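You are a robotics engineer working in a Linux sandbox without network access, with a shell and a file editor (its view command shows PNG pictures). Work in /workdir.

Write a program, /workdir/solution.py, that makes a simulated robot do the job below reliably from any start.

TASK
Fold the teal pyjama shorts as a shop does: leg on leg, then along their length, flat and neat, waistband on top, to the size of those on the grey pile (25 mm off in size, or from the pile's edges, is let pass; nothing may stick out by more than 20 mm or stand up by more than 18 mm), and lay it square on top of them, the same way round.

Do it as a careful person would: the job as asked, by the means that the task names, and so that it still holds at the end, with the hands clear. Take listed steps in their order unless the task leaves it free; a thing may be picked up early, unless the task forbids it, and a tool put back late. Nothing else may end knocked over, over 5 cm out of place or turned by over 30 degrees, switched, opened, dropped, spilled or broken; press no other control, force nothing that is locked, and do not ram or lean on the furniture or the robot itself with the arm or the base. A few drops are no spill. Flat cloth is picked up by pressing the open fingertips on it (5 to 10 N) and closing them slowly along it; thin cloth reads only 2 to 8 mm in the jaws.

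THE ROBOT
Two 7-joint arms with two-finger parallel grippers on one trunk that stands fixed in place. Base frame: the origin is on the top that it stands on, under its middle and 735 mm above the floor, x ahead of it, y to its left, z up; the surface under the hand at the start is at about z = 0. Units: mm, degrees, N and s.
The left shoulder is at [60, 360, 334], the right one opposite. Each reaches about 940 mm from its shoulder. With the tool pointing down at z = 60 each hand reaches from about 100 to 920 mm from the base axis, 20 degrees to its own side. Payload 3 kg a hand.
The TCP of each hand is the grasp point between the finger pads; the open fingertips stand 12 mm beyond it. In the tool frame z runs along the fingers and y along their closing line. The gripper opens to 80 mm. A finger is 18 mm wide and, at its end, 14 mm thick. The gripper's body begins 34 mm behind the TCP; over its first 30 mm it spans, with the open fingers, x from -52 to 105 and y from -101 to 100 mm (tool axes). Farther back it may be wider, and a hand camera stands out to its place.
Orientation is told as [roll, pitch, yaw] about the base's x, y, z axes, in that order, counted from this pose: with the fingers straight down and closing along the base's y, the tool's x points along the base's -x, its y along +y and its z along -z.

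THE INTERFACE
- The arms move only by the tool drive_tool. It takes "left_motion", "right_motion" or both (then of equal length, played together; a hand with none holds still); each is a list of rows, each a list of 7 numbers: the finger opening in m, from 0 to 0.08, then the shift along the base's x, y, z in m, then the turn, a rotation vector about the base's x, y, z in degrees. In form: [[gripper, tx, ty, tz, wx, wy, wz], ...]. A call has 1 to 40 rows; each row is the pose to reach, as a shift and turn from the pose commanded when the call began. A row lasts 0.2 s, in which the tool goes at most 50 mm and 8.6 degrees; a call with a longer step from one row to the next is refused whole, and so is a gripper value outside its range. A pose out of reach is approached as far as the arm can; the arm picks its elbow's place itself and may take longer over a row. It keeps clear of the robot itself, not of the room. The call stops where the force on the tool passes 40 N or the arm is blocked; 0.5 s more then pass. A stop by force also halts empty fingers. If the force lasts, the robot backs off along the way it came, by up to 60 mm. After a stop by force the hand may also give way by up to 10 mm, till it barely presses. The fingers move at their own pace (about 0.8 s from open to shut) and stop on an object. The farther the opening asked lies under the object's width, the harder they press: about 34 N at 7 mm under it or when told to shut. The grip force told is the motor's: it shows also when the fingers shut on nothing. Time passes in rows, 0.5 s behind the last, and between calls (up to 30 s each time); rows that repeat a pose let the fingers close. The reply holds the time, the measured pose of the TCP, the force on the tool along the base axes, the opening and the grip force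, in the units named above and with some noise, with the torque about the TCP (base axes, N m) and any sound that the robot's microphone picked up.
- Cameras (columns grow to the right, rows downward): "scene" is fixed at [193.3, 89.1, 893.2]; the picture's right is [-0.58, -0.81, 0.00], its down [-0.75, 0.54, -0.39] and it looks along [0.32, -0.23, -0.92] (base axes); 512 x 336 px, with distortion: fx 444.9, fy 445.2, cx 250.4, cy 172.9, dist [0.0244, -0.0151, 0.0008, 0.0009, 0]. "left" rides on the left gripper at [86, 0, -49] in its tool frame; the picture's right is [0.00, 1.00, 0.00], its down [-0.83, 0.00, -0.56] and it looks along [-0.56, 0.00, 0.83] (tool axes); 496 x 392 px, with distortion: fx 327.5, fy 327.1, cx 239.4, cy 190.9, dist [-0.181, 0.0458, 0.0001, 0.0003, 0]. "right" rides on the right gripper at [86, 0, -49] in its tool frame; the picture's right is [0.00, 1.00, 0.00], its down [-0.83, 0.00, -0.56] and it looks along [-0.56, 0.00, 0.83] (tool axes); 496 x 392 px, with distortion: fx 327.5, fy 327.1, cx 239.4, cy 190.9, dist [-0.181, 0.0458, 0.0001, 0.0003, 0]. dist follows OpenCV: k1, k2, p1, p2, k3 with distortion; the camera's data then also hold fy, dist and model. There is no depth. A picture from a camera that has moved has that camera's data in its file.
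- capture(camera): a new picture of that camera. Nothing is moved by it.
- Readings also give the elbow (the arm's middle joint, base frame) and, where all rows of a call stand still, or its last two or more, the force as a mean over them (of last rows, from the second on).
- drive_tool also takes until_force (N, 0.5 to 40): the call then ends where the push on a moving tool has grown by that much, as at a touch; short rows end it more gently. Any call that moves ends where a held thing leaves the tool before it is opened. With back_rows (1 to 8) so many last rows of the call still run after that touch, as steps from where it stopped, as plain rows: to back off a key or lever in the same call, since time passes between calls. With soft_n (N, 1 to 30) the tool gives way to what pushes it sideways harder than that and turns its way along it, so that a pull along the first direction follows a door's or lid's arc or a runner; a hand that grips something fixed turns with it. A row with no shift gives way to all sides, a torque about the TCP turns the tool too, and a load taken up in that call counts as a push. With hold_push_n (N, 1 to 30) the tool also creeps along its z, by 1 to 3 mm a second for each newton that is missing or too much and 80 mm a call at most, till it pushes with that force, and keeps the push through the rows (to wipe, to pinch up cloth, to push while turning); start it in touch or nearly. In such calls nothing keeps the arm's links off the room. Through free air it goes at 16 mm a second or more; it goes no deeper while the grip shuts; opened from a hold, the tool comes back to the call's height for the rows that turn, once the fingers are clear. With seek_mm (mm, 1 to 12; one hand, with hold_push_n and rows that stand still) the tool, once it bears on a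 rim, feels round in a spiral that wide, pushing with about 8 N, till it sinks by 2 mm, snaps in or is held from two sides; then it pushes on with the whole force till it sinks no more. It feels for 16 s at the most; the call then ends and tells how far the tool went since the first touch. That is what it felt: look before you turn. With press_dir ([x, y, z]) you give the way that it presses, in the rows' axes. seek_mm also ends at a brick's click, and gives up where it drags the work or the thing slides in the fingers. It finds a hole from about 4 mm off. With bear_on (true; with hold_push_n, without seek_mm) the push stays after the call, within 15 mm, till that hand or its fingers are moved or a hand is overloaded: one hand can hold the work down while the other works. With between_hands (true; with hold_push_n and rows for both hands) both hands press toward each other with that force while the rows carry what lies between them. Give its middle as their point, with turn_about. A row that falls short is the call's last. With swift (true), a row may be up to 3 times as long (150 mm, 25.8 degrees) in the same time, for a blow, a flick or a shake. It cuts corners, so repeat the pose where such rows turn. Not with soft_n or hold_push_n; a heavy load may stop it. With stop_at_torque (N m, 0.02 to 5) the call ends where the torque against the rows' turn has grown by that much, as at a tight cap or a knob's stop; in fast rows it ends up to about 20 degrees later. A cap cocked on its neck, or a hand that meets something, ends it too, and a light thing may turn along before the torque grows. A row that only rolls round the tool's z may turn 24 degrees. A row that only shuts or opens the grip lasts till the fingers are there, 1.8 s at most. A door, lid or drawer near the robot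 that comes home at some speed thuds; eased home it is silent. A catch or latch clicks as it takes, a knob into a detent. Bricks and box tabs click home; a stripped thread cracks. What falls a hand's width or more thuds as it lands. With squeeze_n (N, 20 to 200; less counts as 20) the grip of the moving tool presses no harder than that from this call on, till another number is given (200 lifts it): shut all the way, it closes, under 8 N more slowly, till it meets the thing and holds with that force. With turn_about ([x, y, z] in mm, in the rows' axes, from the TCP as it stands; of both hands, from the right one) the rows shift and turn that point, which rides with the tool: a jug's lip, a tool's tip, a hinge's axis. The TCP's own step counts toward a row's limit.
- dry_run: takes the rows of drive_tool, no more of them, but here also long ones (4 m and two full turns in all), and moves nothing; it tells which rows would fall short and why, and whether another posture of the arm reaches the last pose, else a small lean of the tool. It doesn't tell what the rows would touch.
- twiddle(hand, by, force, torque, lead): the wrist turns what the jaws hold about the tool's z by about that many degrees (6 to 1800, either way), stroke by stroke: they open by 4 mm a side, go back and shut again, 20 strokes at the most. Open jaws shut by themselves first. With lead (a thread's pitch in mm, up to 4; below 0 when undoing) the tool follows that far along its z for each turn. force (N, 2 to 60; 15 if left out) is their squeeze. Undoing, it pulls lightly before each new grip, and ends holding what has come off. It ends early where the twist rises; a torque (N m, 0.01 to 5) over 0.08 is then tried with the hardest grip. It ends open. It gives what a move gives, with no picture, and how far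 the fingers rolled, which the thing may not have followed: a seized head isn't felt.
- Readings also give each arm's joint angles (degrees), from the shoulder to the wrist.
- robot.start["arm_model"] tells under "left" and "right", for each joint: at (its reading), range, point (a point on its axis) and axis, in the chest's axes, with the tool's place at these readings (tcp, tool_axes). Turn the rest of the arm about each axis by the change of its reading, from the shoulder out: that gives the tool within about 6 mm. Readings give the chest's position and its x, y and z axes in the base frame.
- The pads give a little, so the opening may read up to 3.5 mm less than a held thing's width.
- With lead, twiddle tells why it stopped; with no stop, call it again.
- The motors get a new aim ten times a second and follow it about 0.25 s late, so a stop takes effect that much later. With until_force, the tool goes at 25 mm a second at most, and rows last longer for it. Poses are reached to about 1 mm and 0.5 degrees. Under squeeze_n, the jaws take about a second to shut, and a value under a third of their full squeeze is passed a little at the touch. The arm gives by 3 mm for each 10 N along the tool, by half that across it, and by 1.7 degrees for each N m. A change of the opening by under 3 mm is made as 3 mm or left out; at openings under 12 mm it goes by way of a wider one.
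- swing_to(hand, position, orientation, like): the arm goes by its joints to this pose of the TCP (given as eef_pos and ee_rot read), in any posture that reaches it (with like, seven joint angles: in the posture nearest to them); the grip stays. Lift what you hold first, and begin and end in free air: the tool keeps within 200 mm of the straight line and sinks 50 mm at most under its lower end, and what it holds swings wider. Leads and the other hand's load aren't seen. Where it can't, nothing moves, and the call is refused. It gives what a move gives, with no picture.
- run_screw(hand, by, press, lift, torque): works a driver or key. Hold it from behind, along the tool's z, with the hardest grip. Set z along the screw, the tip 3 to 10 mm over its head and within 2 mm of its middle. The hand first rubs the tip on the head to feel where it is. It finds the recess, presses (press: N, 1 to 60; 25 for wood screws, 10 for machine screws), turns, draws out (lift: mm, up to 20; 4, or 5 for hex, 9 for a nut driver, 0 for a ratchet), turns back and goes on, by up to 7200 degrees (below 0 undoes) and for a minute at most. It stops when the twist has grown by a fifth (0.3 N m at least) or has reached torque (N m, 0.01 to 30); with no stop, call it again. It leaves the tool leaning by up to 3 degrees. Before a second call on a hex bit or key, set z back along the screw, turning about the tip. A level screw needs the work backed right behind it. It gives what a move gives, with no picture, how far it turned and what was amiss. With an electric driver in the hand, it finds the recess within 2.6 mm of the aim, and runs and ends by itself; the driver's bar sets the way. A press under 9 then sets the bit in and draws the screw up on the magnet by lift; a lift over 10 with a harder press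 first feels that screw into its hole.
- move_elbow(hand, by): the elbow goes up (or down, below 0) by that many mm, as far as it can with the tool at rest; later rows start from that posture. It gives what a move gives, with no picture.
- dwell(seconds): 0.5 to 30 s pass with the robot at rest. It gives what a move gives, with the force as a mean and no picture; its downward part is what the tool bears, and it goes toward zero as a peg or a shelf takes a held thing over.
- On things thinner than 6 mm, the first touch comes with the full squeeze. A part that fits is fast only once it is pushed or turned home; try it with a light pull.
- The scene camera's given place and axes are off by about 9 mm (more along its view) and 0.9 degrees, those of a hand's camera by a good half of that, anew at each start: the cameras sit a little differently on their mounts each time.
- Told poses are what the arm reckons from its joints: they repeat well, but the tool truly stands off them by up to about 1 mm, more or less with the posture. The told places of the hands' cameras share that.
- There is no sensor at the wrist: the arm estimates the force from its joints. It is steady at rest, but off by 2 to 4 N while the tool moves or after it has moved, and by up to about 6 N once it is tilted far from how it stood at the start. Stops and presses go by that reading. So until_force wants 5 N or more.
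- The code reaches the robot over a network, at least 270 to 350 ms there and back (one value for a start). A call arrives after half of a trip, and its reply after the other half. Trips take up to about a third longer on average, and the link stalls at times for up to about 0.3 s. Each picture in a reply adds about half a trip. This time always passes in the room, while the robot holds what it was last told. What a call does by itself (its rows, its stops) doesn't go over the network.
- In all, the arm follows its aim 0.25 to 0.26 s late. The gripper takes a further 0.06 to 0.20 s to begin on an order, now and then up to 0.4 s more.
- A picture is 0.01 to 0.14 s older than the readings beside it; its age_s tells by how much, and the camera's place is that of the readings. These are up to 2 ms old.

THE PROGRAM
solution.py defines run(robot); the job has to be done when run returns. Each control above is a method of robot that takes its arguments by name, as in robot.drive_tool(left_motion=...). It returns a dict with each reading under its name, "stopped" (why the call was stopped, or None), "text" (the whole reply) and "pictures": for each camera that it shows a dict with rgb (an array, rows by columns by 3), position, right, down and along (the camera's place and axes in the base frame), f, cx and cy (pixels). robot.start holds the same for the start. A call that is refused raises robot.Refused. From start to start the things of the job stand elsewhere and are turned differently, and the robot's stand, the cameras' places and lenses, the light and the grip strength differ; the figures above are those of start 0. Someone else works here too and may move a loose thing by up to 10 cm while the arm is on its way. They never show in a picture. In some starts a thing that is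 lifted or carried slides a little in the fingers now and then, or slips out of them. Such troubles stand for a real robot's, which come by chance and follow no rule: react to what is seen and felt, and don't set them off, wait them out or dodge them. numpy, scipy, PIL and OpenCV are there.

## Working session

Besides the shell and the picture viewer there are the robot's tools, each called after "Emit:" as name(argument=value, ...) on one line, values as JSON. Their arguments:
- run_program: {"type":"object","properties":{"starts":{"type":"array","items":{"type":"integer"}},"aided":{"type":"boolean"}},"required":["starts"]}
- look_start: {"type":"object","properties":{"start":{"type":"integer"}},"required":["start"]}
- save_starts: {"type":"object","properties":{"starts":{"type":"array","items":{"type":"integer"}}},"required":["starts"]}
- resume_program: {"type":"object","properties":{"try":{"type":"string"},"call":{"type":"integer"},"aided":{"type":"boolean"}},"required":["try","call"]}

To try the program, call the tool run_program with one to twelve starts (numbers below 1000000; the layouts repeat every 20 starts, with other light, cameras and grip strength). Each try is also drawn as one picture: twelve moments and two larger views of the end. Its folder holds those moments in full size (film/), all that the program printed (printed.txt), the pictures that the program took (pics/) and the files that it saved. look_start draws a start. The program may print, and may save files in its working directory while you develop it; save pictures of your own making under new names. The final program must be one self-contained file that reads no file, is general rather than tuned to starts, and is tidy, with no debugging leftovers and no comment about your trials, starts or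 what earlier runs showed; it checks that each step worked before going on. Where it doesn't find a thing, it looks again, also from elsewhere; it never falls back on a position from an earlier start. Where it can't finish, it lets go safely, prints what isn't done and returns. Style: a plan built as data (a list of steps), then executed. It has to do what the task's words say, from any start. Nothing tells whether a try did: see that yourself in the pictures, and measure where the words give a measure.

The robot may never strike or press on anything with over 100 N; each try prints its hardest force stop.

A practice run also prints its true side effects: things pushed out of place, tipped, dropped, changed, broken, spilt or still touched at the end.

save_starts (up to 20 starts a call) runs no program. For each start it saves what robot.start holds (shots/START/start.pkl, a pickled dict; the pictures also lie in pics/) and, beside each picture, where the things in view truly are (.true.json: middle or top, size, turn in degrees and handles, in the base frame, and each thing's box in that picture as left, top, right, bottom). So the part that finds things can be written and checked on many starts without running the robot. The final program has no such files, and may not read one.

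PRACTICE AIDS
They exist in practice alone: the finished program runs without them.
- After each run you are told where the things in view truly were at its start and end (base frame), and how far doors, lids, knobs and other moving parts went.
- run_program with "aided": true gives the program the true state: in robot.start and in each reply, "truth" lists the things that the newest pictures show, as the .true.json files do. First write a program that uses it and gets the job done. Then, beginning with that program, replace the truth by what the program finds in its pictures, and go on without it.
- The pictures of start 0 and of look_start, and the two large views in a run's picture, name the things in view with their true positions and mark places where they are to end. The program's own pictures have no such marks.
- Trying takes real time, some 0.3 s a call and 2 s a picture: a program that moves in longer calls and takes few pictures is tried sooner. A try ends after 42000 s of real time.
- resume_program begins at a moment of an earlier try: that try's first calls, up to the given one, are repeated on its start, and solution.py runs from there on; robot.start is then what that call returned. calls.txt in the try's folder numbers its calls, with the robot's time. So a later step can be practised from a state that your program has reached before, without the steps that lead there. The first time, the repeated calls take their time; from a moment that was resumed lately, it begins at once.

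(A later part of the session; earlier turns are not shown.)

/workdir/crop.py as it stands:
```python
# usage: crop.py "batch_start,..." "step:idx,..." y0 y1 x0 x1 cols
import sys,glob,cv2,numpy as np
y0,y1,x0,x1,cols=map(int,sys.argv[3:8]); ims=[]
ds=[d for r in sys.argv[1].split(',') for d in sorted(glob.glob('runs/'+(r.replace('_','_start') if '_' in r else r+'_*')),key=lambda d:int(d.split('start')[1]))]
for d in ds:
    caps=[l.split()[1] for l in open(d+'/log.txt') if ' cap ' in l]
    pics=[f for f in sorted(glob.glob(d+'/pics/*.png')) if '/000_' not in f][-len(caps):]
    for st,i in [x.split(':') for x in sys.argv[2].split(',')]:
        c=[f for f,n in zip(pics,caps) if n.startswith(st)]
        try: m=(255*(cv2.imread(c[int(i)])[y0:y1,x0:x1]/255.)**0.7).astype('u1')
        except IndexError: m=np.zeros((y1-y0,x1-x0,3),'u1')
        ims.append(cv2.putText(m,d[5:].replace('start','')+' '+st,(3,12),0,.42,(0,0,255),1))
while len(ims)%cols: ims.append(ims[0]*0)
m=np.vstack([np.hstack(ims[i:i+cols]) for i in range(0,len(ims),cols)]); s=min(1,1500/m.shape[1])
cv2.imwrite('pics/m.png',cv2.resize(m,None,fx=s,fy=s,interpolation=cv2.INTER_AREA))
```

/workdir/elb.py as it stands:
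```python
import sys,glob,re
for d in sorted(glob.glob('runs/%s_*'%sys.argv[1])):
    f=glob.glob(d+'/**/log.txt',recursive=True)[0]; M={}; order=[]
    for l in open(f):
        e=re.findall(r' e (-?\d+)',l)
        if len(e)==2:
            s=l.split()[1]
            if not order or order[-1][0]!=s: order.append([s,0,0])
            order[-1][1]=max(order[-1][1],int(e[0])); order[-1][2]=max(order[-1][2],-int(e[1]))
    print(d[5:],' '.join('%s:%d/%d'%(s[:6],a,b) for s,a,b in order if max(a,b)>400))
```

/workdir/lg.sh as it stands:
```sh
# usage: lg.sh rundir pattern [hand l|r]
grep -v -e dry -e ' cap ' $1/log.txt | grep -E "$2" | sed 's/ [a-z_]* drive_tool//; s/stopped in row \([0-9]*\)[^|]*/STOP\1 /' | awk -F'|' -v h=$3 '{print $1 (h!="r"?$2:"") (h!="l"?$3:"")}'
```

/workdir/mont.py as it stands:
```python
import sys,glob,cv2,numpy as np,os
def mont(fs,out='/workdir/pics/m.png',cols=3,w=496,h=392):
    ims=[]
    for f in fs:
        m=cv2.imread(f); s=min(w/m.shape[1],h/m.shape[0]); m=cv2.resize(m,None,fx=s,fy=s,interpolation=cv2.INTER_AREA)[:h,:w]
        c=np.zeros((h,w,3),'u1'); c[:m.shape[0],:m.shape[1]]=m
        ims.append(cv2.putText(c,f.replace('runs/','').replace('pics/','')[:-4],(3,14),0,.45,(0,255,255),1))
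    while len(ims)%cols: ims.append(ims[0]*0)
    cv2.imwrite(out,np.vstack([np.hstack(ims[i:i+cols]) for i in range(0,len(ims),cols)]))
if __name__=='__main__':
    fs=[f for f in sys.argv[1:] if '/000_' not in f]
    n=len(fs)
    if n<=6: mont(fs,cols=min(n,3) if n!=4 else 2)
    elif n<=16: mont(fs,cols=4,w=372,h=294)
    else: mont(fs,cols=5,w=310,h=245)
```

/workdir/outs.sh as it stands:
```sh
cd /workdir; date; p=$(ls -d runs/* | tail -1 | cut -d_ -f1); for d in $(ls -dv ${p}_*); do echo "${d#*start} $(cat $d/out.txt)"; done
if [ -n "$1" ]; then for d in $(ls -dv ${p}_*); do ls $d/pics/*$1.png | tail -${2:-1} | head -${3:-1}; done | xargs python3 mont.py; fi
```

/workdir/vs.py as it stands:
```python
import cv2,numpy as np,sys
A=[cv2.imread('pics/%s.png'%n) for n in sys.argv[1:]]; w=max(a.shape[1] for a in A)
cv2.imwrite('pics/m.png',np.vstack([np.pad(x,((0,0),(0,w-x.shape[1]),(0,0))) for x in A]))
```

Emit:
run_program(starts=[40,41,43,44,46,48,50,53,56,58], aided=true)

```text
start 40: the program ran to its end; ended at 344 s after 183 calls; force stops 0; side effects: none; picture: runs/040_start40/film.png
truly, at the start (base frame, mm): teal pyjama shorts middle [464.0, -69.0, 10.0], its own corners (two of the hem, then the upper outer ends) [[696.0, -391.0, 13.0], [708.0, 244.0, 13.0], [227.0, 135.0, 14.0], [219.0, -258.0, 18.0]], the middle of its top edge [222.0, -64.0, 9.0], 100% lying open; pressing board middle [462.0, -69.0, 4.0], turned 89.0 degrees; folded grey shorts middle [507.0, 490.0, 24.0], turned 97.0 degrees; folded grey shorts middle [514.0, 488.0, 8.0], turned 95.0 degrees
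truly, at the end (base frame, mm): teal pyjama shorts middle [525.0, 481.0, 40.0], its own corners (two of the hem, then the upper outer ends) [[495.0, 644.0, 27.0], [440.0, 637.0, 34.0], [355.0, 502.0, 33.0], [369.0, 523.0, 46.0]], the middle of its top edge [387.0, 329.0, 46.0], 34% lying open; pressing board middle [462.0, -69.0, 4.0], turned 89.0 degrees; folded grey shorts middle [507.0, 490.0, 24.0], turned 97.0 degrees; folded grey shorts middle [514.0, 488.0, 8.0], turned 95.0 degrees
The highest place stands up by 8 mm.
Off the pile's near, right, far and left edge: -11, 7, 19, 10 mm. Off its length and width: 30, 3 mm.

start 41: the program ran to its end; ended at 322 s after 182 calls; force stops 1, the hardest at 40 N; side effects: none; picture: runs/040_start41/film.png
truly, at the start (base frame, mm): teal pyjama shorts middle [448.0, -98.0, 10.0], its own corners (two of the hem, then the upper outer ends) [[686.0, -416.0, 13.0], [686.0, 219.0, 13.0], [207.0, 101.0, 14.0], [207.0, -293.0, 18.0]], the middle of its top edge [206.0, -98.0, 9.0], 100% lying open; pressing board middle [446.0, -98.0, 4.0], turned 90.0 degrees; folded grey shorts middle [482.0, 442.0, 24.0], turned 85.0 degrees; folded grey shorts middle [489.0, 436.0, 8.0], turned 82.0 degrees
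truly, at the end (base frame, mm): teal pyjama shorts middle [498.0, 432.0, 40.0], its own corners (two of the hem, then the upper outer ends) [[460.0, 621.0, 15.0], [432.0, 596.0, 37.0], [346.0, 483.0, 35.0], [352.0, 496.0, 48.0]], the middle of its top edge [343.0, 304.0, 46.0], 33% lying open; pressing board middle [446.0, -98.0, 4.0], turned 90.0 degrees; folded grey shorts middle [482.0, 442.0, 24.0], turned 85.0 degrees; folded grey shorts middle [489.0, 436.0, 8.0], turned 82.0 degrees
The highest place stands up by 5 mm.
Off the pile's near, right, far and left edge: 1, -0, 4, 19 mm. Off its length and width: 3, 20 mm.

start 43: the program ran to its end; ended at 296 s after 178 calls; force stops 0; side effects: none; picture: runs/040_start43/film.png
truly, at the start (base frame, mm): teal pyjama shorts middle [416.0, -34.0, 10.0], its own corners (two of the hem, then the upper outer ends) [[656.0, -350.0, 13.0], [652.0, 284.0, 13.0], [173.0, 163.0, 14.0], [176.0, -231.0, 18.0]], the middle of its top edge [174.0, -36.0, 9.0], 100% lying open; pressing board middle [414.0, -34.0, 4.0], turned 90.0 degrees; folded grey shorts middle [467.0, 507.0, 24.0], turned 98.0 degrees; folded grey shorts middle [473.0, 504.0, 8.0], turned 96.0 degrees
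truly, at the end (base frame, mm): teal pyjama shorts middle [484.0, 501.0, 40.0], its own corners (two of the hem, then the upper outer ends) [[411.0, 674.0, 4.0], [394.0, 657.0, 36.0], [334.0, 508.0, 34.0], [325.0, 530.0, 41.0]], the middle of its top edge [366.0, 338.0, 49.0], 33% lying open; pressing board middle [414.0, -34.0, 4.0], turned 90.0 degrees; folded grey shorts middle [467.0, 507.0, 24.0], turned 98.0 degrees; folded grey shorts middle [473.0, 504.0, 8.0], turned 96.0 degrees
The highest place stands up by 3 mm.
Off the pile's near, right, far and left edge: 0, -3, 6, 16 mm. Off its length and width: 6, 19 mm.

start 44: the program ran to its end; ended at 415 s after 228 calls; force stops 1, the hardest at 40 N; side effects: none; picture: runs/040_start44/film.png
truly, at the start (base frame, mm): teal pyjama shorts middle [428.0, -50.0, 10.0], its own corners (two of the hem, then the upper outer ends) [[658.0, -372.0, 13.0], [673.0, 262.0, 13.0], [191.0, 154.0, 14.0], [182.0, -239.0, 18.0]], the middle of its top edge [186.0, -44.0, 9.0], 100% lying open; pressing board middle [426.0, -50.0, 4.0], turned 89.0 degrees; folded grey shorts middle [517.0, 492.0, 24.0], turned 89.0 degrees; folded grey shorts middle [526.0, 491.0, 8.0], turned 86.0 degrees
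truly, at the end (base frame, mm): teal pyjama shorts middle [492.0, 419.0, 42.0], its own corners (two of the hem, then the upper outer ends) [[569.0, 656.0, 11.0], [411.0, 335.0, 30.0], [340.0, 437.0, 13.0], [332.0, 455.0, 49.0]], the middle of its top edge [394.0, 284.0, 21.0], 36% lying open; folded grey shorts middle [517.0, 492.0, 24.0], turned 89.0 degrees; folded grey shorts middle [526.0, 491.0, 8.0], turned 86.0 degrees; pressing board middle [426.0, -50.0, 4.0], turned 89.0 degrees
The highest place stands up by 21 mm.

start 46: the program ran to its end; ended at 378 s after 221 calls; force stops 1, the hardest at 48 N; side effects: none; picture: runs/040_start46/film.png
truly, at the start (base frame, mm): teal pyjama shorts middle [462.0, -20.0, 10.0], its own corners (two of the hem, then the upper outer ends) [[700.0, -337.0, 13.0], [700.0, 297.0, 13.0], [220.0, 178.0, 14.0], [221.0, -215.0, 18.0]], the middle of its top edge [220.0, -20.0, 9.0], 100% lying open; pressing board middle [460.0, -20.0, 4.0], turned 90.0 degrees; folded grey shorts middle [496.0, 523.0, 24.0], turned 89.0 degrees; folded grey shorts middle [504.0, 523.0, 8.0], turned 87.0 degrees
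truly, at the end (base frame, mm): teal pyjama shorts middle [509.0, 504.0, 41.0], its own corners (two of the hem, then the upper outer ends) [[451.0, 668.0, 34.0], [418.0, 672.0, 32.0], [363.0, 556.0, 35.0], [363.0, 556.0, 49.0]], the middle of its top edge [367.0, 360.0, 41.0], 32% lying open; folded grey shorts middle [496.0, 523.0, 24.0], turned 89.0 degrees; folded grey shorts middle [504.0, 523.0, 8.0], turned 87.0 degrees; pressing board middle [460.0, -20.0, 4.0], turned 90.0 degrees
The highest place stands up by 23 mm.

start 48: the program ran to its end; ended at 324 s after 176 calls; force stops 0; side effects: none; picture: runs/040_start48/film.png
truly, at the start (base frame, mm): teal pyjama shorts middle [431.0, -106.0, 10.0], its own corners (two of the hem, then the upper outer ends) [[663.0, -428.0, 13.0], [676.0, 206.0, 13.0], [194.0, 97.0, 14.0], [187.0, -296.0, 18.0]], the middle of its top edge [190.0, -102.0, 9.0], 100% lying open; pressing board middle [430.0, -106.0, 4.0], turned 89.0 degrees; folded grey shorts middle [518.0, 451.0, 24.0], turned 89.0 degrees; folded grey shorts middle [526.0, 450.0, 8.0], turned 86.0 degrees
truly, at the end (base frame, mm): teal pyjama shorts middle [537.0, 438.0, 40.0], its own corners (two of the hem, then the upper outer ends) [[487.0, 602.0, 34.0], [467.0, 601.0, 55.0], [383.0, 493.0, 34.0], [386.0, 488.0, 48.0]], the middle of its top edge [387.0, 295.0, 39.0], 32% lying open; pressing board middle [430.0, -106.0, 4.0], turned 89.0 degrees; folded grey shorts middle [518.0, 451.0, 24.0], turned 89.0 degrees; folded grey shorts middle [526.0, 450.0, 8.0], turned 86.0 degrees
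The highest place stands up by 1 mm.
Off the pile's near, right, far and left edge: 1, 3, 9, 7 mm. Off its length and width: 8, 5 mm.

start 50: the program ran to its end; ended at 216 s after 111 calls; force stops 0; side effects: none; picture: runs/040_start50/film.png
truly, at the start (base frame, mm): teal pyjama shorts middle [469.0, -49.0, 10.0], its own corners (two of the hem, then the upper outer ends) [[707.0, -367.0, 13.0], [708.0, 268.0, 13.0], [228.0, 150.0, 14.0], [228.0, -243.0, 18.0]], the middle of its top edge [227.0, -48.0, 9.0], 100% lying open; pressing board middle [467.0, -49.0, 4.0], turned 90.0 degrees; folded grey shorts middle [504.0, 504.0, 24.0], turned 101.0 degrees; folded grey shorts middle [510.0, 500.0, 8.0], turned 98.0 degrees
truly, at the end (base frame, mm): teal pyjama shorts middle [486.0, 409.0, 41.0], its own corners (two of the hem, then the upper outer ends) [[413.0, 629.0, 33.0], [495.0, 244.0, 8.0], [330.0, 351.0, 1.0], [359.0, 518.0, 41.0]], the middle of its top edge [389.0, 329.0, 61.0], 40% lying open; pressing board middle [467.0, -49.0, 4.0], turned 90.0 degrees

start 53: the program ran to its end; ended at 321 s after 176 calls; force stops 0; side effects: none; picture: runs/040_start53/film.png
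truly, at the start (base frame, mm): teal pyjama shorts middle [444.0, -90.0, 10.0], its own corners (two of the hem, then the upper outer ends) [[706.0, -388.0, 13.0], [658.0, 245.0, 13.0], [189.0, 90.0, 14.0], [219.0, -302.0, 18.0]], the middle of its top edge [203.0, -108.0, 9.0], 100% lying open; pressing board middle [443.0, -90.0, 4.0], turned 94.0 degrees; folded grey shorts middle [458.0, 459.0, 24.0], turned 95.0 degrees
truly, at the end (base frame, mm): teal pyjama shorts middle [484.0, 446.0, 40.0], its own corners (two of the hem, then the upper outer ends) [[412.0, 600.0, 34.0], [386.0, 602.0, 40.0], [319.0, 488.0, 35.0], [328.0, 470.0, 47.0]], the middle of its top edge [347.0, 291.0, 36.0], 33% lying open; pressing board middle [443.0, -90.0, 4.0], turned 94.0 degrees; folded grey shorts middle [458.0, 459.0, 24.0], turned 95.0 degrees; folded grey shorts middle [465.0, 458.0, 8.0], turned 93.0 degrees
The highest place stands up by 5 mm.
Off the pile's near, right, far and left edge: 4, 1, 19, -3 mm. Off its length and width: 15, -4 mm.

start 56: the program ran to its end; ended at 78 s after 51 calls; force stops 0; side effects: none; picture: runs/040_start56/film.png
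truly, at the start (base frame, mm): teal pyjama shorts middle [453.0, -169.0, 10.0], its own corners (two of the hem, then the upper outer ends) [[705.0, -476.0, 13.0], [677.0, 158.0, 13.0], [203.0, 18.0, 14.0], [221.0, -375.0, 18.0]], the middle of its top edge [212.0, -180.0, 9.0], 100% lying open; pressing board middle [451.0, -169.0, 4.0], turned 93.0 degrees; folded grey shorts middle [456.0, 402.0, 24.0], turned 86.0 degrees; folded grey shorts middle [464.0, 397.0, 8.0], turned 83.0 degrees
truly, at the end (base frame, mm): teal pyjama shorts middle [451.0, -167.0, 10.0], its own corners (two of the hem, then the upper outer ends) [[704.0, -475.0, 13.0], [644.0, 166.0, 17.0], [210.0, 22.0, 11.0], [222.0, -372.0, 20.0]], the middle of its top edge [213.0, -178.0, 9.0], 100% lying open; pressing board middle [451.0, -169.0, 4.0], turned 93.0 degrees

start 58: the program ran to its end; ended at 382 s after 219 calls; force stops 0; side effects: none; picture: runs/040_start58/film.png
truly, at the start (base frame, mm): teal pyjama shorts middle [448.0, -61.0, 10.0], its own corners (two of the hem, then the upper outer ends) [[668.0, -391.0, 13.0], [704.0, 243.0, 13.0], [218.0, 151.0, 14.0], [197.0, -242.0, 18.0]], the middle of its top edge [207.0, -47.0, 9.0], 100% lying open; pressing board middle [446.0, -61.0, 4.0], turned 87.0 degrees; folded grey shorts middle [448.0, 497.0, 24.0], turned 95.0 degrees; folded grey shorts middle [455.0, 496.0, 8.0], turned 92.0 degrees
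truly, at the end (base frame, mm): teal pyjama shorts middle [468.0, 493.0, 40.0], its own corners (two of the hem, then the upper outer ends) [[397.0, 664.0, 11.0], [371.0, 641.0, 35.0], [313.0, 508.0, 34.0], [312.0, 535.0, 47.0]], the middle of its top edge [339.0, 342.0, 49.0], 33% lying open; pressing board middle [446.0, -61.0, 4.0], turned 87.0 degrees; folded grey shorts middle [448.0, 497.0, 24.0], turned 95.0 degrees; folded grey shorts middle [455.0, 496.0, 8.0], turned 92.0 degrees
The highest place stands up by 14 mm.
Off the pile's near, right, far and left edge: 4, 5, 10, 18 mm. Off its length and width: 6, 13 mm.
```

```bash
cd /workdir && bash outs.sh; python3 elb.py 040 | grep -oE '[a-z_]+:[0-9]+/[45][0-9]+|[a-z_]+:[67][0-9]+/[0-9]+' | tr '\n' ' '; Z=0.77 python3 top.py check_square -1
```

```text
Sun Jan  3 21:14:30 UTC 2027
40  nip 4.8 sc 8.8 2.8 half 72 449,338 443,327 4,201 -13,187 a0.49
  sc 8.4 nip 6.0 nip 8.6 take 93 8.0 4.0 D24 peak 56 u236/56 box -11,7 295,322 c 142,315 87,314 -13,190 4,209 n -0,14 EXC check_square 182 Failed("the shorts don't match the pile's edges") [908, 823, 817]
41  nip 4.0 sc 8.2 2.2 half 79 443,356 445,327 7,203 -9,194 a0.50
  sc 5.0 nip 7.4 take 95 6.7 3.7 D0 peak 52 u260/56 box 1,-0 281,330 c 96,334 71,306 -2,184 3,197 n 15,6
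43  nip 3.1 sc 8.5 2.4 half 72 446,348 442,327 6,204 -11,197 a0.49
  sc 8.8 nip 10.5 take 88 7.5 7.8 D32 peak 51 u223/53 box 0,-3 282,327 c 107,333 88,319 7,180 1,203 n 15,7
44  nip 3.9 sc 8.7 2.2 half 73 445,346 445,321 6,202 -9,189 a0.49
  sc 9.6 nip 6.8 nip 6.4 nip 4.2 take 99 4.1 9.1 D8 peak 70 u263/65 peak 71 u262/65 peak 68 u39/65 EXC check_flat 227 Failed('part of the shorts still stands up') [908, 823, 810]
46   STOP 26 raise_ridge 26 (left hand): the force on the tool nip 2.5 sc 8.4 2.1 half 73 457,326 458,323 7,202 -10,184 a0.49
  hv10 sc 7.8 nip 6.9 take 89 6.1 4.2 D32 peak 71 u260/67 peak 73 u258/66 peak 71 u258/65 EXC check_flat 220 Failed('part of the shorts still stands up') [908, 823, 810]
48  nip 4.2 sc 9.0 2.4 half 74 455,329 444,326 5,201 -12,182 a0.48
  hv9 sc 5.4 nip 7.8 take 90 7.5 3.9 D0 peak 49 u263/55 box 1,3 285,318 c 100,309 80,307 -0,196 3,192 n 11,-1
50  nip 2.5 sc 8.4 3.4 half 72 461,305 474,318 19,206 -9,168 a0.49
  sc 3.8 nip 10.3 take 88 8.2 3.8 D56 EXC check_laid 110 Failed("the shorts haven't come down folded on the pile") [908, 823, 785]
53  nip 4.0 sc 8.7 6.5 half 74 453,313 441,328 5,203 -11,177 a0.48
  sc 4.4 nip 8.7 take 90 7.8 4.0 D0 peak 52 u140/53 box 4,1 296,308 c 105,306 79,310 3,202 10,183 n 14,3
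56  nip 4.8 EXC fold_legs 50 Failed("the left hand doesn't reach the waistband's right end") [908, 823, 682, 571]
58  nip 3.9 sc 8.8 2.3 half 73 444,359 441,326 7,203 -10,199 a0.50
  sc 7.3 nip 6.5 take 89 6.0 3.9 D0 peak 60 u254/61 peak 61 u253/62 peak 61 u251/62 box 4,5 285,327 c 99,331 71,310 4,181 5,208 n 18,14
draw_h:406/450 check_:370/448 
```

View /workdir/pics/m.png

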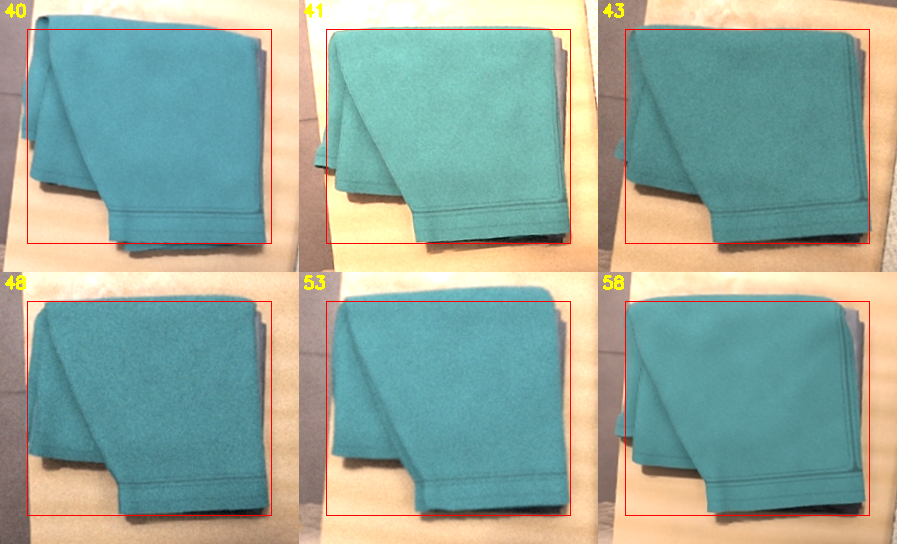

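```bash
cd /workdir && Z=0.66 python3 top.py check_half 0; cp pics/m.png pics/m1.png; python3 crop.py 040 "take:0" 0 270 40 440 5; python3 - <<'E'
import cv2
m=cv2.imread('pics/m.png'); cv2.imwrite('pics/m.png',cv2.resize(m,None,fx=.84,fy=.84,interpolation=cv2.INTER_AREA))
E
python3 vs.py m1 m; grep dry runs/040_start56/log.txt | tail -16 | cut -c1-170 | sed -n '1,2p;15,16p'; sh lg.sh runs/040_start56 'fold' | cut -c1-150
```

```text
   dry left hand would fall short: row 1, 2 (row 1: the arm would meet the other arm; short by 220.0 mm and 88.0 degrees; no clear posture reaches the last pose from here
   dry left hand would fall short: row 1, 2 (row 1: the arm would meet the other arm; short by 219.0 mm and 87.0 degrees; another posture of the arm reaches the last pose
   dry left hand would fall short: row 1, 2 (row 1: the arm would meet the other arm; short by 213.0 mm and 87.0 degrees; no clear posture reaches the last pose from here
   dry left hand would fall short: row 1, 2 (row 1: the arm would meet the other arm; short by 212.0 mm and 87.0 degrees; no clear posture reaches the last pose from here
34 t 70.7   l 356 -234 271.9 r 0 0 -88 f -2 2 -1 w 79.7 e 194  r 659 -464 91.3 r 2 0 2 f -0 2 1 w 35.0 e -374
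51 t 77.7   l 356 -234 272.1 r -0 0 -88 f -2 2 -0 w 79.7 e 195  r 659 -464 212.0 r 2 0 2 f 3 1 1 w 35.0 e -373
```

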